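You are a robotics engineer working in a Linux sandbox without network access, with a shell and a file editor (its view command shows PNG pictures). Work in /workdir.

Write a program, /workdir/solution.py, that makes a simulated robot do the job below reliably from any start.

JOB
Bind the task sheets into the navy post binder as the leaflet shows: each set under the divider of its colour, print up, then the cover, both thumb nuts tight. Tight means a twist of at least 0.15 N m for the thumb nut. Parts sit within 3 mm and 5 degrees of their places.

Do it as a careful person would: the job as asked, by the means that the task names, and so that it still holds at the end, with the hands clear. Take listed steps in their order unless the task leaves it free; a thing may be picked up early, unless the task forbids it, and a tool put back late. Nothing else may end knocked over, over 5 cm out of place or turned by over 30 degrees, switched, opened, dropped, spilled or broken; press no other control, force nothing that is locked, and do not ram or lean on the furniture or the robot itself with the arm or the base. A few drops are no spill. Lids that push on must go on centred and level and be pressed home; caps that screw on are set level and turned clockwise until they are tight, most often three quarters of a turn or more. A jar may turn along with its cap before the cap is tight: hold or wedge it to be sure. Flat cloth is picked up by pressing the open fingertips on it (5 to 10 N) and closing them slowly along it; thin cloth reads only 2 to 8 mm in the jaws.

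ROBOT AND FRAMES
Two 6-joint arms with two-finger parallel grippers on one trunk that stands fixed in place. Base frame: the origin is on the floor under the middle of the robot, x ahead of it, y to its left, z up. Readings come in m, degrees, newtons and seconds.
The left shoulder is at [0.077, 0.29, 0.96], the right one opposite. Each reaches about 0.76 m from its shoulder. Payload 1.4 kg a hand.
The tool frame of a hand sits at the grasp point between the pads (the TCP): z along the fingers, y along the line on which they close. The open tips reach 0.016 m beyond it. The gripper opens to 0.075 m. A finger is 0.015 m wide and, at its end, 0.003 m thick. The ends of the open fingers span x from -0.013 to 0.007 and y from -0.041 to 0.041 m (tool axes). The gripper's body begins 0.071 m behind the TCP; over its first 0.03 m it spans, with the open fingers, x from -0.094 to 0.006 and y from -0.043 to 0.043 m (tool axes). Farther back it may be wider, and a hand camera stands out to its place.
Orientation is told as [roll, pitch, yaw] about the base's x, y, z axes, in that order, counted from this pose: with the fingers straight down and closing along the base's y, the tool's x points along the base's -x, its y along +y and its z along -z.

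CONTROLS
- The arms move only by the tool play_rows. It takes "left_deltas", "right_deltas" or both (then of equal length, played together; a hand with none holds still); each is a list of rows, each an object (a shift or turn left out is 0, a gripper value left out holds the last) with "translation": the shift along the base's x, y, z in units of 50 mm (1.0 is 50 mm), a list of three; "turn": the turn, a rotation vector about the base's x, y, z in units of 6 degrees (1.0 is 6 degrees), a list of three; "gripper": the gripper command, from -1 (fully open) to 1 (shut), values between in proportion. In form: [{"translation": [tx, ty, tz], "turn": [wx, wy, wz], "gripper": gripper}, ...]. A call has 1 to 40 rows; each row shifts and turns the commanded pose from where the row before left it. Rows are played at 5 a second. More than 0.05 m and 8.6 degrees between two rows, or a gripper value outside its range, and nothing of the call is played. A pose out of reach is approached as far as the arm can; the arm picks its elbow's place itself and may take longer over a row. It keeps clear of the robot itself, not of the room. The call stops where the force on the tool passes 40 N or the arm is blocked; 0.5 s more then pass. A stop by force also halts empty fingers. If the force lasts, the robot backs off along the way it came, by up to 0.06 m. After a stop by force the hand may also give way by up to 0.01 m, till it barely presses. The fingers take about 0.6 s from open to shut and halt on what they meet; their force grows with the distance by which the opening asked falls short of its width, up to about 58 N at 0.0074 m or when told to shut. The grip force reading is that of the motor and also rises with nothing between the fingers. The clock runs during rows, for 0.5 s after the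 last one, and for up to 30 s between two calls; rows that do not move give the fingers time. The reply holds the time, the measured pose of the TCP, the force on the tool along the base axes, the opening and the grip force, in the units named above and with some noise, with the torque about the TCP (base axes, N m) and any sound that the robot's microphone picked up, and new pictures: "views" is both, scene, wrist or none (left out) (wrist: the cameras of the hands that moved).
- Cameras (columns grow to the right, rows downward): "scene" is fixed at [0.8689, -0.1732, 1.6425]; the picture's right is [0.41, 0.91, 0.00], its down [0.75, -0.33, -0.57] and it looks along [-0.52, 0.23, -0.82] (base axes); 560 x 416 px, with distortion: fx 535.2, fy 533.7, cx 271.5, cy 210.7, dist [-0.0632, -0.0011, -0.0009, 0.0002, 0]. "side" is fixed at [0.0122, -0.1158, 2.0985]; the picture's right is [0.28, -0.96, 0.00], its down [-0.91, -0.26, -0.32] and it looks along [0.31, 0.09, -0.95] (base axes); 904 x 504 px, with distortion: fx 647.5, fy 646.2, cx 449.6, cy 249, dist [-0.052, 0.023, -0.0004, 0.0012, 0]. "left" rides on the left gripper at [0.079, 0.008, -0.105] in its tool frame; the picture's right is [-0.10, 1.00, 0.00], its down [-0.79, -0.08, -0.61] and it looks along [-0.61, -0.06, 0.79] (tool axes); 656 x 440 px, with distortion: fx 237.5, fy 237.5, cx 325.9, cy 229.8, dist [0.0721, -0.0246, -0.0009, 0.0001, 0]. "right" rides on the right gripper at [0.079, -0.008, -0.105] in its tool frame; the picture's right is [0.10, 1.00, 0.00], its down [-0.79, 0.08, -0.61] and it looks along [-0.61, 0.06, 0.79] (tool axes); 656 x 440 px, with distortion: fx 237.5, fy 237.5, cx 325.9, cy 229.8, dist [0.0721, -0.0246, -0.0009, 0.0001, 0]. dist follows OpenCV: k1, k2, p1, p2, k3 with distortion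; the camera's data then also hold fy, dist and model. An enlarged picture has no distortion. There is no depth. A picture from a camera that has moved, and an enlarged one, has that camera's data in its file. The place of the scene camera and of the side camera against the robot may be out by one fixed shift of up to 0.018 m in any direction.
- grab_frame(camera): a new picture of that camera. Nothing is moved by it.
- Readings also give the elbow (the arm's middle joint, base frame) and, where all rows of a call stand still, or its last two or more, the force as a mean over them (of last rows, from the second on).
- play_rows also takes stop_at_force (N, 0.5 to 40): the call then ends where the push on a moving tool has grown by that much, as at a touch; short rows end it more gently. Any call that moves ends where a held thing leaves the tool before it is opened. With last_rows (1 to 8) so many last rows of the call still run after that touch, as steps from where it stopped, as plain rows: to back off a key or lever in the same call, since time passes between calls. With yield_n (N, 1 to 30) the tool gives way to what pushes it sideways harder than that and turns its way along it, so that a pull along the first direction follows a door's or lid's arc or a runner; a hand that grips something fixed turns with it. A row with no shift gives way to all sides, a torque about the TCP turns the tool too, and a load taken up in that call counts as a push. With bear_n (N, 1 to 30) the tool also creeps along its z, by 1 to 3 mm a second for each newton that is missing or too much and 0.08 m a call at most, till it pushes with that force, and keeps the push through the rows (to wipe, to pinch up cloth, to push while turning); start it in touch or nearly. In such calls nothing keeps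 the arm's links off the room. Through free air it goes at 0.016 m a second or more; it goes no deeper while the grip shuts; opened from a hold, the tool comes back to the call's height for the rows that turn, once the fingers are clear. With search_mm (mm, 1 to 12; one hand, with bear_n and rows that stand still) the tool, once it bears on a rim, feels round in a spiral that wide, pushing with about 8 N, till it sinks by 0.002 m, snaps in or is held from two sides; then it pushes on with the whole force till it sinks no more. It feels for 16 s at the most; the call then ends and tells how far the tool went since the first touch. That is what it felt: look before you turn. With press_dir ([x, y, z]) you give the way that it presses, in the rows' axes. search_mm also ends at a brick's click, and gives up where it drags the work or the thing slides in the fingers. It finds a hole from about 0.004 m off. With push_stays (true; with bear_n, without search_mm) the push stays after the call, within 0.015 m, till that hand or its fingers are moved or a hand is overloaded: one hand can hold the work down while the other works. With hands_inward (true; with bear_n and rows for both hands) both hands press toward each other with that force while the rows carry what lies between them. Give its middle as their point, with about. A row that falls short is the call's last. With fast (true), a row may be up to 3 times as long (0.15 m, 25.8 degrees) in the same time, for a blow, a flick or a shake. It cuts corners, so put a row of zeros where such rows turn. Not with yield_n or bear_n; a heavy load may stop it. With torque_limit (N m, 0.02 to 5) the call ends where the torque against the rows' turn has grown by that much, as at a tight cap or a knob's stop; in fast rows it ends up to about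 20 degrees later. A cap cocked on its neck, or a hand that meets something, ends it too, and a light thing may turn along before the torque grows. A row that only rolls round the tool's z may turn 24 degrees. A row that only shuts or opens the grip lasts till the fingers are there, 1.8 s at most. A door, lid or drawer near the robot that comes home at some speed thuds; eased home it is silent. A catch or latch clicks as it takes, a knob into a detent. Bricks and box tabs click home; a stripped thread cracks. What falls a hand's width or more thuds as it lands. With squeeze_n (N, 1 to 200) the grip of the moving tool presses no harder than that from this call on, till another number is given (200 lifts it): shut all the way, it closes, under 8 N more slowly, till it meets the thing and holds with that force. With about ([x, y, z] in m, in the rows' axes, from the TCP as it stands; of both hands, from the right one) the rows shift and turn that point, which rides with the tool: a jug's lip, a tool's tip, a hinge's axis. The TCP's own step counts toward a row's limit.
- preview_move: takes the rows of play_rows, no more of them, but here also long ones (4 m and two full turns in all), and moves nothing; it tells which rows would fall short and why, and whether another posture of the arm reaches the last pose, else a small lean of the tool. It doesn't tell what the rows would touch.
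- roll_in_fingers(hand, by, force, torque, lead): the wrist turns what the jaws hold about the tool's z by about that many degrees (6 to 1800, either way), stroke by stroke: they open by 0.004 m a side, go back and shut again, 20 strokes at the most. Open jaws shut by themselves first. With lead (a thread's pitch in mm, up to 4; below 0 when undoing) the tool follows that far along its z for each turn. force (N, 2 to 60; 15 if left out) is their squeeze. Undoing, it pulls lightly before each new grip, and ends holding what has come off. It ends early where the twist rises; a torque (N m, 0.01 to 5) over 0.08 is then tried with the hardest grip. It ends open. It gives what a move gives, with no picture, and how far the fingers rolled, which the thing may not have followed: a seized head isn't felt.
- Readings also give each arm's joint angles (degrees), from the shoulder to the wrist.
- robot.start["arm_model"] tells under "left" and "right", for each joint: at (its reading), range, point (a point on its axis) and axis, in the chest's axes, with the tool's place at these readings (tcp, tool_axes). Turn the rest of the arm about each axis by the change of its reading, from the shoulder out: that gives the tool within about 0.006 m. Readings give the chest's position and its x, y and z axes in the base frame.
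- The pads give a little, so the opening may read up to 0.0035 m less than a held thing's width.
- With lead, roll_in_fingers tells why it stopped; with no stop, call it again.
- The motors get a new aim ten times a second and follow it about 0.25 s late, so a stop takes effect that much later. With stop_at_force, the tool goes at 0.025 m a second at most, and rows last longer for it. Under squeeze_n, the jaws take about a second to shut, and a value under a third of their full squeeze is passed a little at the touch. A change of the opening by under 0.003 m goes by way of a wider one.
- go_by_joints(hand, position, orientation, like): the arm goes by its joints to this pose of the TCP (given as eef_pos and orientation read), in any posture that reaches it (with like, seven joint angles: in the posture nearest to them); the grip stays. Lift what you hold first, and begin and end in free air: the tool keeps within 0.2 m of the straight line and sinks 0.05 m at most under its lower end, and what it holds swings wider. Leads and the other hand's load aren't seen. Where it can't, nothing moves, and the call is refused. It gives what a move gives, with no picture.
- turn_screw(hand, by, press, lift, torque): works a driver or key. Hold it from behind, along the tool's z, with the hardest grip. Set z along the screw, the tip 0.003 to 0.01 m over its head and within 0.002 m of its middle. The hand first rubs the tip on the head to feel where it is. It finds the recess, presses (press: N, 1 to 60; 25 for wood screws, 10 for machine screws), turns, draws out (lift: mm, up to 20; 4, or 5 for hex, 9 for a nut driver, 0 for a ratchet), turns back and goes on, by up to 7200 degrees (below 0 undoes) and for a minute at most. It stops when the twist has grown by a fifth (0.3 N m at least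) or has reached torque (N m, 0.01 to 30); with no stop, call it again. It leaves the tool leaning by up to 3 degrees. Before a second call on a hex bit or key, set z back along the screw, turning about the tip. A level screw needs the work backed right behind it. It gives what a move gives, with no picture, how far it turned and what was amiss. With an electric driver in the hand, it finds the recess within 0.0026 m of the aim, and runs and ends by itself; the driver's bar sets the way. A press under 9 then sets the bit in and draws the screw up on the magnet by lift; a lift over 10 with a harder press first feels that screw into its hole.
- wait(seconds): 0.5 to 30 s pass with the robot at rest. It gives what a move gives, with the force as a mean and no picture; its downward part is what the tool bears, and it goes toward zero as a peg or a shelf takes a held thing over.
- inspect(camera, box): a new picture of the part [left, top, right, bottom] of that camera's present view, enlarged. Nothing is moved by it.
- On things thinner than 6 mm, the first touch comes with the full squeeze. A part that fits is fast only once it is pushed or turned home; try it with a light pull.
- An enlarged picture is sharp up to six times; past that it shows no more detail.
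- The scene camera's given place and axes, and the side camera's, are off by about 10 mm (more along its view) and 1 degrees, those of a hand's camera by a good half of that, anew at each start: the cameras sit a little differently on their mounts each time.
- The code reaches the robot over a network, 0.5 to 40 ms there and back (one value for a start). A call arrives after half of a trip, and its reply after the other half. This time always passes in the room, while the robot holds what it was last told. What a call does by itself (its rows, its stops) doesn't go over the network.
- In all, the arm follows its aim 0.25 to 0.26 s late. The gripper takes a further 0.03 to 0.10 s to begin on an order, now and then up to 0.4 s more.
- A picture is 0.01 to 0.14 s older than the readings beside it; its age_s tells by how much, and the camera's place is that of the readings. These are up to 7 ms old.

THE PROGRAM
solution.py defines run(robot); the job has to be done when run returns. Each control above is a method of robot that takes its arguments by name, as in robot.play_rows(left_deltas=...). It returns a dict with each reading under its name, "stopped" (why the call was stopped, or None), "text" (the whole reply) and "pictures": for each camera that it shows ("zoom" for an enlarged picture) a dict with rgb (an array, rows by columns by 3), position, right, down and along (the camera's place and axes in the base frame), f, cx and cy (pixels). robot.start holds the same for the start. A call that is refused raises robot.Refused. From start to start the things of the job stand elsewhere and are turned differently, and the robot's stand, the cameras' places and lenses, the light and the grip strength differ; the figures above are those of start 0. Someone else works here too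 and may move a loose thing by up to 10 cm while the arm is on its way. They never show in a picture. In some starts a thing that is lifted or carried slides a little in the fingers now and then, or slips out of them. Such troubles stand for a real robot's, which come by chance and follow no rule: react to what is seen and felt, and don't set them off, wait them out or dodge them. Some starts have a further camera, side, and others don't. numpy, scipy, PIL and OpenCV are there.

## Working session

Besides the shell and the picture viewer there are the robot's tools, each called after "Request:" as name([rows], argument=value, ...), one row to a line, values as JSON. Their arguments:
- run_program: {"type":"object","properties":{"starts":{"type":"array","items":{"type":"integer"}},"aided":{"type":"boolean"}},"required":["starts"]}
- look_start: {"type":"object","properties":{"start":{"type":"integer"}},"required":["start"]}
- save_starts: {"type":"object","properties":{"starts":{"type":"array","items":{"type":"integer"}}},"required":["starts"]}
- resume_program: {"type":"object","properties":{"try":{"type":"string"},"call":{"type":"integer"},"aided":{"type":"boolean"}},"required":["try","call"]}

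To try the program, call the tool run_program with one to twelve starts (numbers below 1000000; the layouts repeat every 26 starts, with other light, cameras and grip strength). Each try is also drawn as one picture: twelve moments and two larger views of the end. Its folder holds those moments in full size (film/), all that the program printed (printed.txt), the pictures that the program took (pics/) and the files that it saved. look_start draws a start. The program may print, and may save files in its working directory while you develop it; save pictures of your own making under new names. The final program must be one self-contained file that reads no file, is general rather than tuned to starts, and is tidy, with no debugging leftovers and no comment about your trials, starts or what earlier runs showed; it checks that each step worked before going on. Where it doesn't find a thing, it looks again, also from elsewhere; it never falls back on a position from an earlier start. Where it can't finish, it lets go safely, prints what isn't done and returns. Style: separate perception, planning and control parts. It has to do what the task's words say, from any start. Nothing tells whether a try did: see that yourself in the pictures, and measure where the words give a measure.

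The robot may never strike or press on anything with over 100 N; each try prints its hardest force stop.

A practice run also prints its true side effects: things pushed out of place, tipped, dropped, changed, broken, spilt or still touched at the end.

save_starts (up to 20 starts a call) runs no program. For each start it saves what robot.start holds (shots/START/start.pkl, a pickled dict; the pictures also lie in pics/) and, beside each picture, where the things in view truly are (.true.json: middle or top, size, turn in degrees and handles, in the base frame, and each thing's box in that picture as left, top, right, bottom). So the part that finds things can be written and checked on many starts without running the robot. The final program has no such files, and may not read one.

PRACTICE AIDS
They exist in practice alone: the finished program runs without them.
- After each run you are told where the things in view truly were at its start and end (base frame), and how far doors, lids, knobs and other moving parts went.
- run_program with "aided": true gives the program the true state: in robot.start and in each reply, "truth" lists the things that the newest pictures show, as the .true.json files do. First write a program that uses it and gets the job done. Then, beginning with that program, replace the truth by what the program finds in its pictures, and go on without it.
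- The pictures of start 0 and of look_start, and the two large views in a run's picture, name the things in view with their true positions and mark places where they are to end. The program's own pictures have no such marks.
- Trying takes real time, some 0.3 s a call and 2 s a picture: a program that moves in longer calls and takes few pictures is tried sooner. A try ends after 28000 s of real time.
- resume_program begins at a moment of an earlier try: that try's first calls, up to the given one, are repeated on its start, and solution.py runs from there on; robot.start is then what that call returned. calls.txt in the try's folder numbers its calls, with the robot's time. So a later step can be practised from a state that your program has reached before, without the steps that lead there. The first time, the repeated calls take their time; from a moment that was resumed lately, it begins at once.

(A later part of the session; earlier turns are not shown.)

```bash
cd /workdir/dev; ls; ls src; wc -l src/*.py; awk 'length>120{print FILENAME":"FNR": "$0}' src/*.py
```

```text
__pycache__
b1.py
b2.py
b3.py
bench.py
build.py
ctl0.py
dbg.py
e1.py
e10.py
e11.py
e12.py
e2.py
e3.py
e4.py
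e40.py
e41.py
e42.py
e43.py
e44.py
e5.py
e6.py
e7.py
e8.py
e9.py
ed.py
exp.py
hook.py
k.py
kin0.py
lib0.py
m.py
mos.py
o1.py
sfm.py
sfm2.py
sheet.py
sol.py
sp.py
src
src_v1
src_v2
src_v3
src_v4
src_v5
src_v6
src_v7
src_v8
summ.py
t.py
t10.py
t11.py
t12.py
t13.py
t14.py
t15.py
t16.py
t17.py
t18.py
t19.py
t2.py
t20.py
t21.py
t22.py
t23.py
t24.py
t25.py
t26.py
t27.py
t28.py
t3.py
t4.py
t5.py
t6.py
t7.py
t8.py
t9.py
t_drop.py
t_exp.py
t_exp2.py
t_lib.py
t_short.py
unused.py
00_head.py
10_kin.py
20_est.py
30_vision.py
40_search.py
45_eyes.py
50_plan.py
55_task.py
60_ctl.py
70_job.py
   222 src/00_head.py
   134 src/10_kin.py
   233 src/20_est.py
   379 src/30_vision.py
   233 src/40_search.py
   280 src/45_eyes.py
   184 src/50_plan.py
   420 src/55_task.py
   143 src/60_ctl.py
   701 src/70_job.py
  2929 total
src/00_head.py:162:     poses[..., :3, :3] = Rotation.from_rotvec(steps[..., 3:].reshape(-1, 3)).as_matrix().reshape(poses[..., :3, :3].shape)
src/30_vision.py:324:             edges.add_circle(hole + [0, 0, np.sign(eye[2]) * sheet.thickness / 2], HOLE_RADIUS, hole=True, weight=weight)
src/30_vision.py:341:                     edges.add_line(start, end, outward + [0, 0, 1], sheet.colour, shade=ANY_SHADE if cover else NOT_DARK)
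src/40_search.py:129:     parts = [(back, PLATE, "navy")] + [(back @ bound_pose(i), SHEETS[i].body, SHEETS[i].colour) for i in range(count)][-1:]
src/40_search.py:136:     rings = [(box, side * margin, sheet.colour, weight) for side, weight in ((-1, 1), (1, -0.7)) for margin in (0.003, 0.01)]
src/40_search.py:149:     poses += [shift(x, y, 0.08) @ turn(np.pi / 2, 0, 0) @ turn(0, 0, np.pi / 2) for x, y in grid(xs, np.arange(-0.13, 0.1, 0.006))]
src/40_search.py:215:         pose = shift(*eye + (spot - eye) * (floor + height + offset[2] - eye[2]) / (spot[2] - eye[2]) - offset) @ posture
src/45_eyes.py:235:             holes = fit_shape(zooms or pictures, hole_shape(sheet), pose, np.diag(spread(1.5 * MM, 0.5 * DEG) ** 2), screen)
src/45_eyes.py:237:                 fit = fit_shape(pictures + zooms * int(holes.strength > 0.5), sheet_shape(sheet, creases=1, holes=2), way,
src/50_plan.py:120:             tries = np.vstack([path[i], (2 * path[i] + path[i - 1] + path[i + 1]) / 4 + sigma * rng.normal(size=(20, 6)),
src/55_task.py:14:     return [edge_grasp(sheet, hand, along, tilt * DEG, rolled, depth) for along, tilt in places for rolled in (False, True)]
src/55_task.py:27:         end = shift(*tool[:3, 3] + [0, 0, up] - back * sorter[:3, 0]) @ turn(*swing * sorter[:3, 1]) @ frame(tool[:3, :3])
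src/55_task.py:154:     """Pushes, as two points each in the binder's frame, for a sheet that hangs: on its edges, or down between the posts."""
src/55_task.py:279:     poses = [shift(x, y, z) @ turn(0, 0, yaw) @ turn(roll, 0, 0) @ inverse(sheet.middle) for x, y, z, yaw, roll in places]
src/55_task.py:280:     given = [(ease, pose) for pose in poses if (ease := giving.ease([pose @ held, pose @ held @ shift(0, 0, -0.05)])) > 0]
src/55_task.py:375:         places = [place for place in grid(np.arange(scene.front + 0.06, scene.back - 0.05, 0.03), np.arange(0, 0.55, 0.03))
src/60_ctl.py:133:         """Grip, as hard as the hand can unless told otherwise, and tell if what is between the fingers is that thick."""
src/70_job.py:499:         for side, y in itertools.product(sides[:2], scene.pose("sorter")[1, 3] + np.array([0.17, -0.2, 0.35, 0.0, 0.6])):
```

```bash
cd /workdir/dev; cat src/00_head.py; cat build.py; cat ed.py
```

```text
"""Binds the task sheets into the navy post binder.

The left hand turns the binder by one of its posts so that it faces the right arm, then holds
its camera over the posts. The right hand takes each sheet from the sorter, brings its holes
over the posts under that camera and lowers it. The left hand screws on the thumb nuts.

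Parts: the work, geometry, kinematics, estimation, perception, planning, control, the job.
Lengths are in metres, angles in radians, poses are 4 x 4 matrices.
"""
import functools
import itertools
from contextlib import suppress
from dataclasses import dataclass

import cv2
import numpy as np
from scipy.ndimage import gaussian_filter1d
from scipy.optimize import linear_sum_assignment
from scipy.spatial.transform import Rotation

MM = 1e-3
DEG = np.pi / 180
HANDS = ("left", "right")
OTHER = {"left": "right", "right": "left"}


class Trouble(Exception):
    """A step did not work."""


class Slipped(Trouble):
    """What a hand carried has left its fingers."""


# =============================================================================================
# The work
#
# A sheet's frame lies midway between its holes, in its middle plane: x to the fore edge, y to
# the top of the page, z out of the print. The binder's frame has the same axes and lies on the
# desk between the posts. The sorter's frame lies on the desk under its middle, x along the slots.
# =============================================================================================

DESK_Z = 0.75
PLATE = (np.array([-0.018, -0.110, 0.0]), np.array([0.152, 0.110, 0.0033]))
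POSTS = np.array([[0.0, -0.04, 0.0], [0.0, 0.04, 0.0]])
POST_RADIUS, POST_COLLAR, POST_TOP = 0.0025, 0.0011, 0.0344
POST_BOX = np.array([[-POST_RADIUS, -POST_RADIUS, 0], [POST_RADIUS, POST_RADIUS, POST_TOP]])
THREAD_FOOT, TIP_RADIUS = 0.0254, 0.0015     # a post narrows at a ledge, and has a flat top
HOLE_RADIUS = 0.00325
NUT_RADIUS, NUT_HEIGHT = 0.0125, 0.014
NUT_FACE, NUT_HUB, NUT_BORE = 0.0121, 0.0075, 0.00284   # radii
NUT_WHEEL = 0.010                            # the height of the knurled wheel, which stands on the hub
NUT_BOX = (-np.array([NUT_RADIUS, NUT_RADIUS, NUT_HEIGHT / 2]), np.array([NUT_RADIUS, NUT_RADIUS, NUT_HEIGHT / 2]))
SORTER_BASE = (np.array([-0.105, -0.135, 0.0]), np.array([0.105, 0.135, 0.006]))
SORTER_WALLS = (np.array([-0.062, -0.122, 0.0]), np.array([0.062, 0.078, 0.052]))
SLOTS = -0.114 + 0.031 * np.arange(7)        # y of the sorter's walls; a sheet stands against each
BEAM = (np.array([-0.2, -0.43, 0.82]), np.array([0.16, 0.43, 0.89]))     # carries the arms
TRUNK = (np.array([-0.2, -0.436, 0.0]), BEAM[1] + 0.006)                 # the arms keep out of this
LEAFLET_LEAN, LEAFLET_TOP, CLUTTER_TOP = 20 * DEG, 1.02, 0.86            # what stands at the desk's rear


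@dataclass(frozen=True)
class Sheet:
    name: str
    colour: str
    thickness: float
    spine: float = -0.012   # x of the two long edges
    fore: float = 0.136
    half_length: float = 0.105
    tab: tuple = ()         # y from, y to

    @property
    def body(self):
        half = self.thickness / 2
        return (np.array([self.spine, -self.half_length, -half]),
                np.array([self.fore, self.half_length, half]))

    @property
    def middle(self):
        return shift((self.spine + self.fore) / 2, 0, 0)

    @property
    def boxes(self):
        if not self.tab:
            return [self.body]
        half = self.thickness / 2
        return [self.body, (np.array([self.fore, self.tab[0], -half]),
                            np.array([self.fore + 0.014, self.tab[1], half]))]

    def in_sorter(self, slot):
        """Its pose in a slot of the sorter: spine down, print to the left."""
        axes = np.array([[0.0, 1.0, 0.0], [0.0, 0.0, 1.0], [1.0, 0.0, 0.0]])
        return frame(axes, [0.0, SLOTS[slot] - self.thickness / 2, SORTER_BASE[1][2] - self.spine])


# In the order of the leaflet, from the bottom up.
SHEETS = (
    Sheet("yellow task sheet set", "pale yellow", 0.0045),
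    Sheet("yellow divider", "yellow", 0.002, tab=(-0.10, -0.04)),
    Sheet("pink task sheet set", "pale pink", 0.0045),
    Sheet("pink divider", "pink", 0.002, tab=(-0.03, 0.03)),
    Sheet("blue task sheet set", "pale blue", 0.0045),
    Sheet("blue divider", "blue", 0.002, tab=(0.04, 0.10)),
    Sheet("navy binder cover", "navy", 0.003, spine=-0.018, fore=0.152, half_length=0.110),
)
SHEET_NAMED = {sheet.name: sheet for sheet in SHEETS}
ANY_SHEET = Sheet("sheet", "paper", 0.003)


def stack_top(count):
    """Height over the desk of the binder with so many sheets in it."""
    return PLATE[1][2] + sum(sheet.thickness for sheet in SHEETS[:count])


def bound_pose(index, hang=0.0):
    """Pose of a sheet in the binder's frame. It rests on its fore edge, and its holes may hang so far up the posts."""
    sheet = SHEETS[index]
    return (shift(sheet.fore, 0, stack_top(index) + sheet.thickness / 2) @ turn(0, (POST_COLLAR + hang) / sheet.fore, 0)
            @ shift(-sheet.fore, 0, 0))


def hinge_step(index, hang):
    return to_step(inverse(bound_pose(index)) @ bound_pose(index, hang))


# =============================================================================================
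# Geometry
# =============================================================================================

def frame(axes=None, origin=(0.0, 0.0, 0.0)):
    pose = np.eye(4)
    if axes is not None:
        pose[:3, :3] = axes
    pose[:3, 3] = origin
    return pose


def shift(x, y, z):
    return frame(None, (x, y, z))


def turn(x, y, z):
    """The turn given by a rotation vector."""
    return frame(cv2.Rodrigues(np.array([x, y, z], float))[0])


def on_desk(x, y, yaw):
    return shift(x, y, DESK_Z) @ turn(0, 0, yaw)


def inverse(pose):
    return frame(pose[:3, :3].T, -pose[:3, :3].T @ pose[:3, 3])


def to_pose(step):
    """A shift and a rotation vector, six numbers, as a pose."""
    return shift(*step[:3]) @ turn(*step[3:])


def to_poses(steps):
    poses = np.tile(np.eye(4), steps.shape[:-1] + (1, 1))
    poses[..., :3, :3] = Rotation.from_rotvec(steps[..., 3:].reshape(-1, 3)).as_matrix().reshape(poses[..., :3, :3].shape)
    poses[..., :3, 3] = steps[..., :3]
    return poses


def to_step(pose):
    return np.r_[pose[:3, 3], Rotation.from_matrix(pose[:3, :3]).as_rotvec()]


def move(pose, points):
    return np.asarray(points) @ pose[:3, :3].T + pose[:3, 3]


def yaw_of(pose):
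    return np.arctan2(pose[1, 0], pose[0, 0])


def wrap(angle):
    return (angle + np.pi) % (2 * np.pi) - np.pi


def unit(vectors):
    return vectors / np.maximum(np.linalg.norm(vectors, axis=-1, keepdims=True), 1e-12)


def corners(box):
    return np.array(list(itertools.product(*zip(*box))))


def box_distance(points, pose, box):
    """Distance of points from a box, below zero inside it."""
    local = move(inverse(pose), points)
    beyond = np.maximum(box[0] - local, local - box[1])
    return np.linalg.norm(np.maximum(beyond, 0), axis=-1) + np.minimum(beyond.max(-1), 0)


def between(start, end, share):
    """A pose on the straight way from one to another."""
    twist = Rotation.from_matrix(end[:3, :3] @ start[:3, :3].T).as_rotvec()
    return frame(turn(*share * twist)[:3, :3] @ start[:3, :3], start[:3, 3] + share * (end[:3, 3] - start[:3, 3]))


def grid(*axes):
    return np.stack(np.meshgrid(*axes, indexing="ij"), -1).reshape(-1, len(axes))


def outline(box, margin=0.0, counts=(8, 10)):
    """Points (x, y) round a box as seen from above."""
    low, high = box[0][:2] - margin, box[1][:2] + margin
    shares = grid(*(np.linspace(0, 1, count) for count in counts))
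    return low + (high - low) * shares[np.abs(shares - 0.5).max(1) == 0.5]


PLATE_MIDDLE = shift(*(PLATE[0] + PLATE[1]) / 2 * [1, 1, 0])


def spread(shift_sigma, turn_sigma):
    """Six standard deviations of a pose, each triple given whole or as one number."""
    return np.r_[np.broadcast_to(shift_sigma, 3), np.broadcast_to(turn_sigma, 3)]


import glob,sys
src=''.join(open(f).read() for f in sorted(glob.glob('/workdir/dev/src/[0-9]*.py')))
open('/workdir/dev/sol.py','w').write(src.rstrip()+'\n')
tail=''.join(open(f'/workdir/dev/{a}').read() for a in sys.argv[1:] if a!='final')
if len(sys.argv)>1: open('/workdir/solution.py','w').write(src.rstrip()+'\n'+('\n\n'+tail if tail else ''))
def sub(f,a,b):
    f='/workdir/dev/src/'+f; s=open(f).read(); assert s.count(a)==1,(f,a,s.count(a)); open(f,'w').write(s.replace(a,b))
def cut(f,a,b,new):
    """replace from the start of a up to (not including) b"""
    f='/workdir/dev/src/'+f; s=open(f).read(); assert s.count(a)==1,(f,a,s.count(a)); i=s.index(a); j=s.index(b,i+len(a)) if b else len(s); open(f,'w').write(s[:i]+new+s[j:])
```

```bash
cd /workdir/dev; cat src/55_task.py
```

```text
SHEET_OPENING = 0.016
SHEET_PITCH = 8 * DEG      # the fore edge rides higher than the holes, for the gripper's body to clear the desk


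def edge_grasp(sheet, hand, along, tilt, rolled=False, depth=0.006):
    """A tool's pose in a sheet's frame: the right hand's on the fore edge, the left hand's on the spine."""
    edge = shift(sheet.fore, 0, 0) if hand == "right" else shift(sheet.spine, 0, 0) @ turn(0, 0, np.pi)
    square = frame(np.array([[0.0, 0.0, -1.0], [-1.0, 0.0, 0.0], [0.0, 1.0, 0.0]]))
    return edge @ shift(-depth, along, 0) @ square @ turn(0, -tilt, 0) @ turn(0, 0, np.pi * rolled)


def edge_grasps(sheet, hand, depth=0.006):
    places = ((-0.04, 30), (0.0, 0), (0.04, -30), (0.0, 30), (0.0, -30), (-0.06, 45), (0.06, -45))
    return [edge_grasp(sheet, hand, along, tilt * DEG, rolled, depth) for along, tilt in places for rolled in (False, True)]


def filing_grasp(sheet):
    return edge_grasps(sheet, "right")[0]


def sheet_exit(scene, hand):
    """Tool poses that take a sheet that has just been gripped up to where it is free of the sorter."""
    room, tool, sorter = Room(scene, hand, alone=True), scene.pose(hand), scene.pose("sorter")
    first = shift(0, 0, 0.04) @ tool
    ways = grid([0.05, 0.08, 0.12, 0.16, 0.18, 0.2], [0.0, 0.03, 0.06, 0.09], np.array([0, -10, -20, 10]) * DEG)
    for up, back, swing in sorted(ways, key=lambda way: way[0] + way[1] + 0.15 * abs(way[2])):
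        end = shift(*tool[:3, 3] + [0, 0, up] - back * sorter[:3, 0]) @ turn(*swing * sorter[:3, 1]) @ frame(tool[:3, :3])
        joints = room.reach(end, room.here, TRANSIT_CLEARANCE)
        if joints is None:
            continue
        load = move(end, room.load[:, :3]) + np.array([0.03, 0.06, 0.09])[:, None, None] * sorter[:3, 1]
        if (min(box_distance(load, *solid).min() for solid in room.solids) > TRANSIT_CLEARANCE
                and room.line([first, end], room.here) is not None):
            return first, end
    return (first,)


def over_posts(height, back=0.0):
    """A carried sheet's pose in the binder's frame, with its holes so high over the desk."""
    return shift(back, 0, height) @ turn(0, -SHEET_PITCH, 0)


def filing_ease(room, binder, grasp=filing_grasp(SHEETS[0])):
    """Below zero if the right arm has little room to lay a sheet that it holds so into a binder that stands so."""
    ease, joints = np.inf, None
    for height, back in ((0.028, 0), (0.028, 0.05), (0.07, 0.04)):
        joints = room.arm.solve(binder @ over_posts(height, back) @ grasp, joints)
        if joints is None:
            return -1.0
        ease = min(ease, room.slack(joints) / (10 * DEG), (room.clearance(joints) - 0.008) / 0.025)
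    return ease


def filing_room(scene, *without):
    return Room(scene, "right", without=("desk", "binder", *without), opening=0.01, empty=True, alone=True)


def binder_suits(scene):
    room, binder = filing_room(scene), scene.pose("binder")
    ease = filing_ease(room, binder)
    if ease < -0.3 or plate_gap(scene, [binder @ PLATE_MIDDLE])[0] < 0:
        return False
    return ease > 0.1 or ease > filing_ease(room, binder_place(scene) @ inverse(PLATE_MIDDLE)) - 0.3


def grasp_suits(scene, sheet):
    """Whether the sheet in the right hand is held well enough to be laid into the binder."""
    room, binder, grasp = filing_room(scene), scene.pose("binder"), scene.pose("right", sheet.name)
    bite = -box_distance(move(grasp, [0, 0, TIP_Z]), np.eye(4), (sheet.body[0] - [0, 0, 1], sheet.body[1] + [0, 0, 1]))
    return bite > 0.007 and filing_ease(room, binder, grasp) > min(0.0, filing_ease(room, binder)) - 0.25


def plate_gap(scene, middles):
    """For poses of the plate's middle: its least distance from the things on the desk and from the desk's edge."""
    half = (PLATE[1] - PLATE[0]) / 2
    rim = np.array([p for p in grid(np.linspace(-1, 1, 12), np.linspace(-1, 1, 15), [1.0]) if np.abs(p[:2]).max() == 1])
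    points = np.array([move(pose, rim * half) for pose in middles])
    gaps = [box_distance(points, *solid).min(1) for solid in scene.solids(without=("desk", "binder"))]
    return np.min(gaps + [np.array([pose[0, 3] for pose in middles]) - scene.front - 0.08], 0)


def desk_steps(stops):
    """Short steps (x, y, yaw) from stop to stop."""
    return [a + (b - a) * share for a, b in zip(stops, stops[1:])
            for share in np.linspace(0, 1, int(np.linalg.norm((b - a) * [1, 1, 0.12]) / 0.015) + 2)[1:]]


def binder_place(scene, *without):
    """The best place on the desk for the middle of the binder."""
    room, middle, now = filing_room(scene, *without), (scene.front + scene.back) / 2, yaw_of(scene.pose("binder"))

    def merit(place):
        (x, y, yaw), pose = place, on_desk(*place)
        ease = min(filing_ease(room, pose @ inverse(PLATE_MIDDLE)), (plate_gap(scene, [pose])[0] - 0.01) / 0.02, 1)
        return ease - 0.1 * abs(wrap(yaw - now)) - abs(x - middle) - 0.5 * abs(y - 0.38)

    best = max(grid(middle + np.array([-0.04, -0.02, 0, 0.02]), np.arange(0.26, 0.47, 0.04),
                    np.arange(-120, -59, 15) * DEG), key=merit)
    return on_desk(*max(best + grid([-0.01, 0, 0.01], [-0.02, 0, 0.02], [-5 * DEG, 0, 5 * DEG]), key=merit))


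def nut_in_the_way(scene):
    """A loose nut that leaves the right hand too little room to lay sheets wherever the binder stands, or None."""
    def best_ease(*without):
        return filing_ease(filing_room(scene, *without), binder_place(scene, *without) @ inverse(PLATE_MIDDLE))

    ease = best_ease()
    return next((name for name in scene.loose_nuts() if ease < 0.4 and best_ease(name) > ease + 0.3), None)


def filing_space(scene):
    """Points that the binder and the right hand will take up while sheets are laid."""
    binder = binder_place(scene) @ inverse(PLATE_MIDDLE)
    tools = [binder @ over_posts(0.028, back) @ filing_grasp(SHEETS[0]) for back in (0, 0.05)]
    plate = grid(*np.linspace(*PLATE, 8).T)
    return np.vstack([move(binder, plate)] + [move(tool, hand_balls(0.01)[:, :3]) for tool in tools])


def binder_way(scene):
    """Poses along which the binder's middle gets to a place that suits the right arm."""
    start, goal, middle = scene.pose("binder") @ PLATE_MIDDLE, binder_place(scene), (scene.front + scene.back) / 2
    ways = []
    for x, y, laps in grid(middle + np.array([-0.05, -0.025, 0]), np.arange(0.2, 0.47, 0.05), [0, 1]):
        angle = wrap(yaw_of(goal) - yaw_of(start))
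        angle -= laps * np.sign(angle) * 2 * np.pi
        for early, late in ((0, 1), (0.5, 0.5), (0, 0.5)):
            stops = np.array([[*start[:2, 3], 0], [x, y, early * angle], [x, y, late * angle], [*goal[:2, 3], angle]])
            way = [on_desk(sx, sy, yaw_of(start) + yaw) for sx, sy, yaw in desk_steps(stops)]
            ways.append((len(way) + 400 * np.maximum(0, 0.012 - plate_gap(scene, way)).sum(), way))
    return min(ways, key=lambda pair: pair[0])[1]


POST_OPENING = 0.026


def post_stroke(scene, way):
    """The grasp of a post, in the binder's frame, that gets farthest along a way, and how many steps it gets."""
    room, binder = Room(scene, "left", without=("desk", "binder"), opening=POST_OPENING), scene.pose("binder")
    strokes = []
    for post, yaw, tilt in itertools.product(POSTS, np.arange(-120, 121, 20) * DEG, np.array([0, 15, 30]) * DEG):
        height = min(stack_top(scene.bound) + 0.008 + 0.008 * np.sin(tilt), POST_TOP - 0.006)
        pose = upright(*move(binder, post + [0, 0, height]), yaw, tilt) @ shift(0, 0, -TIP_Z)
        joints = room.reach(pose, clearance=0.008)
        if joints is None or room.reach(shift(0, 0, 0.07) @ pose, joints, 0.008) is None:
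            continue
        grasp = inverse(binder) @ pose
        steps, ease = room.extent([middle @ inverse(PLATE_MIDDLE) @ grasp for middle in way], 0.008, joints)
        if steps:
            strokes.append((steps + ease - tilt / (10 * DEG) + scene.whim(), grasp, steps))
    return max(strokes, key=lambda stroke: stroke[0])[1:] if strokes else (None, 0)


def stack_nudges(sheet):
    """Pushes, as two points each in the binder's frame, for a sheet that hangs: on its edges, or down between the posts."""
    edges = [([0.004, side * sheet.half_length], [0, side]) for side in (-1, 1)] + [([sheet.spine, 0], [-1, 0])]
    nudges = [(np.r_[np.add(edge, 0.018 * np.array(out)), THREAD_FOOT - 0.003], np.r_[edge, THREAD_FOOT - 0.005])
              for edge, out in edges]
    return nudges + [([0.003, 0, POST_TOP + 0.005], [0.003, 0, THREAD_FOOT - 0.004])]


def pushing_poses(scene, points):
    """Poses of the shut left hand with its tips at two points and its rear away from the push, or None."""
    room, way = Room(scene, "left", without=("binder", "desk")), unit(points[1] - points[0])
    for tilt, yaw in grid(np.array([0, 15, 30]) * DEG, np.array([0, 30, -30, 60, -60, 90, -90, 120, -120]) * DEG):
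        poses = [upright(*point, yaw, tilt) @ shift(0, 0, -TIP_Z) for point in points]
        path = room.visit([shift(0, 0, 0.05) @ poses[0], *poses]) if poses[0][:3, 0] @ way > -0.2 else None
        if path is not None and room.clearance(path).min() > 0.006:
            return poses
    return None


def is_threaded(scene, sheet):
    """Whether a sheet has come down print up with both holes over the posts."""
    pose = scene.pose(sheet.name, "binder")
    holes = move(pose, POSTS) - POSTS
    return pose[2, 2] > 0.9 and np.abs(holes[:, :2]).max() < 3 * MM and holes[:, 2].max() < POST_TOP - 2 * MM


@dataclass
class Pick:
    """How a hand takes a fallen sheet by an edge. The poses are the tool's, in the sheet's frame."""
    hand: str
    grasp: np.ndarray
    opening: float
    beside: np.ndarray
    under: np.ndarray      # the lower finger is under the edge
    raised: np.ndarray     # the sheet has been hinged up to the slope of the fingers


def hook(sheet, hand, grasp, dip):
    """A pick with the fingers sloping against the sheet by an angle: above zero from the side of its print."""
    near, far, out = (sheet.fore, sheet.spine, 1) if hand == "right" else (sheet.spine, sheet.fore, -1)
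    hinge = shift(far, 0, 0) @ turn(0, -out * dip, 0) @ shift(-far, 0, 0)
    opening, edge = SHEET_OPENING + 0.03 * abs(np.sin(dip)), np.array([near, 0, 0])
    lift = np.sign(dip) * ((opening - sheet.thickness) / 2 - 0.004) * hinge[:3, 2]
    under = shift(*edge - move(hinge, edge) + lift) @ hinge @ grasp
    return Pick(hand, grasp, opening, shift(out * 0.05, 0, 0) @ under, under, hinge @ grasp)


def edge_pick(scene, sheet):
    """The best pick of a fallen sheet, or None if no finger fits under its long edges."""
    pose, picks = scene.pose(sheet.name), []
    for hand, depth, dip in itertools.product(HANDS, (0.006, -0.002), np.array([0, 12, 24, 36]) * DEG):
        room = Room(scene, hand, without=[sheet.name], alone=True)
        for index, grasp in enumerate(edge_grasps(sheet, hand, depth)):
            pick = hook(sheet, hand, grasp, dip * np.sign(pose[2, 2]))
            room.opening = pick.opening
            if room.hand_clearance(pose @ pick.under, pick.opening) < 1.5 * MM:
                continue
            path = room.visit([pose @ pick.beside, pose @ pick.under, shift(0, 0, 0.04) @ pose @ pick.raised])
            if path is not None and (gaps := room.clearance(path)).min() > 1.5 * MM:
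                ease = min(room.slack(path).min() / (8 * DEG), gaps[1] / 0.006, gaps[[0, 2]].min() / 0.012, 1)
                handy = 60 * depth - dip - 0.03 * index + 0.5 * (hand == "right" and index == 0)
                picks.append((ease + handy + scene.whim(), pick))
    return max(picks, key=lambda pair: pair[0])[1] if picks else None


PINCH_CORNER = 0.005     # x of the fingertips' square corner, in the tool's frame
PINCH_SQUEEZE = 15       # N; a harder grip rides up out of the hole
SPINE_HEIGHT, OVERHANG = 0.047, 0.045
PROPPED_YAW = -78 * DEG  # a sheet that points this way has its spine toward the left hand


def face_up(pose):
    """The frame of a lying sheet, turned over about its x if the print is down."""
    return pose if pose[2, 2] > 0 else pose @ turn(np.pi, 0, 0)


def pinch_width(sheet):
    return sheet.half_length - POSTS[1, 1] - HOLE_RADIUS


def hole_pinch(sheet, post, way):
    """A tool's pose on a lying sheet: one fingertip's corner at the top of a hole, the other past the short edge."""
    side = np.sign(POSTS[post, 1])
    lean = turn(-side * (sheet.thickness - 1.5 * MM) / 2 / pinch_width(sheet), 0, 0)
    return (shift(*POSTS[post] + [0, 0, sheet.thickness / 2]) @ lean @ upright(0, 0, 0, (1 - way) * np.pi / 2, 35 * DEG)
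            @ shift(-PINCH_CORNER, side * way * (pinch_width(sheet) / 2 + 0.005), -TIP_Z))


def prop_way(scene, sheet):
    """Poses along which a lying sheet is drawn, with its spine raised, until that overhangs the posts."""
    binder = scene.pose("binder")
    start = inverse(binder) @ face_up(scene.pose(sheet.name)) @ sheet.middle
    skew = np.clip(wrap(PROPPED_YAW - yaw_of(binder)), -25 * DEG, 25 * DEG)
    angle, along = wrap(yaw_of(start) - skew), np.array([np.cos(skew), np.sin(skew)])
    goal = (sheet.middle[0, 3] - sheet.spine - OVERHANG) * along
    if abs(angle) > 50 * DEG:
        turning = [[0.14, 0, skew + angle], [0.14, 0, skew]]
    else:
        turning = [[*goal + np.clip(np.linalg.norm(start[:2, 3] - goal) / 2, 0, 0.07) * along, skew]]
    stops = np.array([[*start[:2, 3], skew + angle], *turning, [*goal, skew]])
    raised = inverse(sheet.middle) @ shift(0, 0, SPINE_HEIGHT) @ turn(0, 12 * DEG, 0)
    return [binder @ shift(x, y, 0) @ turn(0, 0, yaw) @ raised for x, y, yaw in [stops[0], *desk_steps(stops)]]


def pinch_stroke(scene, sheet, way):
    """The hole pinch that gets farthest along a way, and how many steps it gets."""
    room = Room(scene, "left", without=("desk", "binder", sheet.name), opening=FULL_OPENING, alone=True)
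    lies, strokes = face_up(scene.pose(sheet.name)), []
    for post, side in itertools.product((0, 1), (1, -1)):
        grasp = hole_pinch(sheet, post, side)
        steps, ease = room.extent([lies @ grasp] + [pose @ grasp for pose in way], 0.006)
        if steps > 2:
            strokes.append((steps + ease + 3 * scene.whim(), grasp, steps - 1))
    return max(strokes, key=lambda stroke: stroke[0])[1:] if strokes else (None, 0)


HANDOVER_OPENING = 0.034


def meeting(scene, sheet, giver, grasps):
    """A pose in the air at which a carried sheet can change hands, and the first of some grasps that can take it."""
    held = scene.pose(giver, sheet.name)
    giving = Room(scene, giver, alone=True)
    taking = Room(scene, OTHER[giver], opening=HANDOVER_OPENING, alone=True)
    places = grid([0.36, 0.42, 0.48], [0.05, 0.15, -0.05], [1.1, 1.16], np.array([-80, -100, -120]) * DEG,
                  np.array([0, -30, 150, 180]) * DEG)
    poses = [shift(x, y, z) @ turn(0, 0, yaw) @ turn(roll, 0, 0) @ inverse(sheet.middle) for x, y, z, yaw, roll in places]
    given = [(ease, pose) for pose in poses if (ease := giving.ease([pose @ held, pose @ held @ shift(0, 0, -0.05)])) > 0]
    for grasp in grasps:
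        eases = [min(1.0, ease, taking.ease([pose @ grasp, pose @ grasp @ shift(0, 0, -0.07)])) for ease, pose in given]
        if max(eases, default=0) > 0.15:
            return given[np.argmax(eases)][1], grasp
    raise Trouble(f"there is no place to hand the {sheet.name} over")


def waiting_pose(scene):
    """Joint angles at which the right hand keeps its sheet clear of the binder."""
    room, name = Room(scene, "right", alone=True), scene.held["right"]
    held = inverse(SHEET_NAMED[name].middle) @ scene.pose("right", name)
    for z, y, x, yaw in grid([1.02, 1.1], [-0.05, 0.03, 0.1], [0.38, 0.44], np.array([-70, -90, -110]) * DEG):
        if (joints := room.reach(shift(x, y, z) @ turn(0, 0, yaw) @ held, clearance=TRANSIT_CLEARANCE)) is not None:
            return joints
    raise Trouble("the right hand has no place to wait")


def laying_pose(scene, hand):
    """A tool pose at which a carried sheet slopes down to the free desk, with its far edge about to touch."""
    sheet = SHEET_NAMED[scene.held[hand]]
    room, held = Room(scene, hand, without=["desk"], alone=True), scene.pose(hand, sheet.name)
    far, out = (sheet.spine, 1) if hand == "right" else (sheet.fore, -1)
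    ys = scene.pose("sorter")[1, 3] + np.array([0.27, 0.32, 0.23, 0.4, 0.5])
    for slope, y, yaw, roll in grid(np.array([14, 25]) * DEG, ys, np.array([-90, -110, -70]) * DEG, [0, np.pi]):
        lies = on_desk((scene.front + scene.back) / 2, y, yaw) @ inverse(sheet.middle)
        pose = lies @ shift(far, 0, 0.006) @ turn(0, -out * slope, 0) @ shift(-far, 0, 0) @ turn(roll, 0, 0) @ held
        if all(room.reach(shift(0, 0, height) @ pose, clearance=0.003) is not None for height in (0, 0.04)):
            return pose
    raise Trouble(f"there is no place to lay the {sheet.name} down")


def taker_grasps(sheet, hand):
    """The grasps by which a hand takes a sheet from the other, the most useful first."""
    grasps = edge_grasps(sheet, hand)
    return [grasps[i] for i in ((0, 3, 2) if hand == "right" else (5, 13, 4))]


NUT_OPENING = 0.042
STROKE_OPENING = 0.035
NUT_APPROACH = 0.05
STROKE_TILT = np.arctan(ROLL_AXIS_X / WRIST_Z)     # the wrist stands still over the nut while the hand turns


def nut_grasp(yaw, tilt=0.0):
    """The tool's pose in a nut's frame, with the fingertips a little past the middle of its wheel."""
    return upright(0, 0, (NUT_HEIGHT - NUT_WHEEL) / 2, yaw, tilt) @ shift(0, 0, 0.0035 - TIP_Z)


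def nut_ease(room, pose):
    """Below zero if a hand cannot come down to a tool pose at a nut and shut there."""
    tips = min(room.hand_clearance(pose, opening) for opening in (NUT_OPENING, 2 * NUT_RADIUS)) / 0.002
    path = room.visit([shift(0, 0, 0.006) @ pose, pose @ shift(0, 0, -NUT_APPROACH)]) if tips > -0.6 else None
    if path is None:
        return -1.0
    path = np.linspace(*path, 4)
    return min(1.0, tips, (room.clearance(path).min() - 0.001) / 0.005, room.slack(path).min() / (8 * DEG))


def fit_to_screw(grasp):
    """Whether a nut that is held so can be set on a post in view of the hand's camera."""
    return grasp[2, 2] < -0.8 and grasp[2, 0] < 0.15 and abs(grasp[2, 1]) < 0.2


def nut_pick(scene, name):
    """The hand that is to take a nut and its grasp, or None."""
    nut, picks = scene.pose(name), []
    for hand in HANDS:
        room = Room(scene, hand, without=[name], opening=NUT_OPENING, alone=True)
        for yaw, tilt in grid(np.arange(0, 360, 15) * DEG, np.array([0, 15, 30, 45, 60, 75, -20, -40, -60]) * DEG):
            pose = nut @ nut_grasp(yaw, tilt)
            if pose[2, 2] > -0.65 or abs(pose[2, 1]) > 0.4:
                continue
            short = np.clip(0.002 - room.hand_clearance(pose, NUT_OPENING), 0, 0.003)
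            grasp = nut_grasp(yaw, tilt) @ shift(0, 0, -short)
            if (ease := nut_ease(room, nut @ grasp)) > -0.6:
                direct = hand == "left" and fit_to_screw(grasp) and ease > 0
                handy = STROKE_TILT if hand == "left" else 30 * DEG
                awkward = 2 * abs(tilt - handy) + 3 * abs(pose[2, 1]) + 0.1 * abs(yaw_of(pose @ FINGERS_DOWN))
                picks.append((ease + 4 * min(ease, 0) + 2 * direct - awkward - 150 * short + scene.whim(), hand, grasp))
    return max(picks, key=lambda pick: pick[0])[1:] if picks else None


def nut_stop(scene, hand, name):
    """A free place to let a carried nut go, so that it comes to stand where the left hand can take it squarely."""
    room, grasp = Room(scene, hand, opening=NUT_OPENING, empty=True, alone=True), scene.pose(hand, name)
    left = Room(scene, "left", opening=NUT_OPENING, empty=True, alone=True)
    around = grid([-0.018, 0, 0.018], [-0.018, 0, 0.018], [0.004])
    tilt = np.arcsin(-grasp[2, 0])
    slant = np.clip(tilt - np.clip(tilt, 0, 25 * DEG), -25 * DEG, 25 * DEG)
    slanted = shift(0, 0, 0.8 * NUT_HUB * abs(slant)) @ turn(*slant * grasp[:3, 1])
    solids, stops = scene.solids(without=["desk"]), []
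    places = grid(scene.front + np.geomspace(0.02, 0.15, 8), np.arange(-0.09, 0.25, 0.03))
    if scene.bound < len(SHEETS):
        taken = filing_space(scene)[:, :2]
        places = [place for place in grid(np.arange(scene.front + 0.06, scene.back - 0.05, 0.03), np.arange(0, 0.55, 0.03))
                  if np.linalg.norm(taken - place, axis=1).min() > 0.05]
    for x, y in places:
        foot = np.array([x, y, scene.support([x, y, 0])])
        if (foot[2] > DESK_Z + 0.01 or any(scene.support(foot + offset) != foot[2] for offset in around)
                or min(box_distance(foot + around, *solid).min() for solid in solids) < 0.002):
            continue
        lies = shift(*foot) @ shift(0, 0, NUT_HEIGHT / 2)
        onward = max(nut_ease(left, lies @ nut_grasp(yaw * DEG, STROKE_TILT)) for yaw in (-60, -20, 20))
        for yaw in np.arange(-20, 101, 30) * DEG * (1 if hand == "right" else -1) if onward > 0 else ():
            place = lies @ turn(0, 0, yaw - yaw_of(grasp @ FINGERS_DOWN)) @ slanted
            ease = min(onward, nut_ease(room, place @ grasp))
            if ease > 0:
                far = np.linalg.norm(foot - scene.pose(name)[:3, 3])
                stops.append((ease + min(x - scene.front, 0.06) / 0.05 - 30 * (foot[2] - DESK_Z) - far / 2, place))
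    if not stops:
        raise Trouble("there is no place to set a nut down")
    return max(stops, key=lambda stop: stop[0])[1]


def nut_on_post(post, height):
    """A nut's pose in the binder's frame, with its foot so high over a post's tip."""
    return shift(*POSTS[post]) @ shift(0, 0, POST_TOP + NUT_HEIGHT / 2 + height)


def nut_stroke(scene, name, nut, grasp, longest):
    """Angles about a nut's axis, falling, through which the left hand can turn it."""
    room = Room(scene, "left", without=("binder", "desk", name), opening=NUT_OPENING, empty=True)
    angles = np.arange(180, -180, -10) * DEG - yaw_of(nut @ grasp @ FINGERS_DOWN)
    for clearance in (0.012, 0.003):
        runs, joints = [[]], None
        for angle in angles:
            joints = room.reach(nut @ turn(0, 0, angle) @ grasp, joints, clearance)
            if joints is None:
                runs.append([])
            else:
                runs[-1].append(angle)
        run = max(runs, key=len)
        if len(run) > 10:
            break
    if len(run) < 5:
        raise Trouble("the left hand has no room to turn the thumb nut")
    spare = max(0, len(run) - 1 - round(longest / (10 * DEG)))
    return run[spare // 2:len(run) - (spare + 1) // 2]
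```

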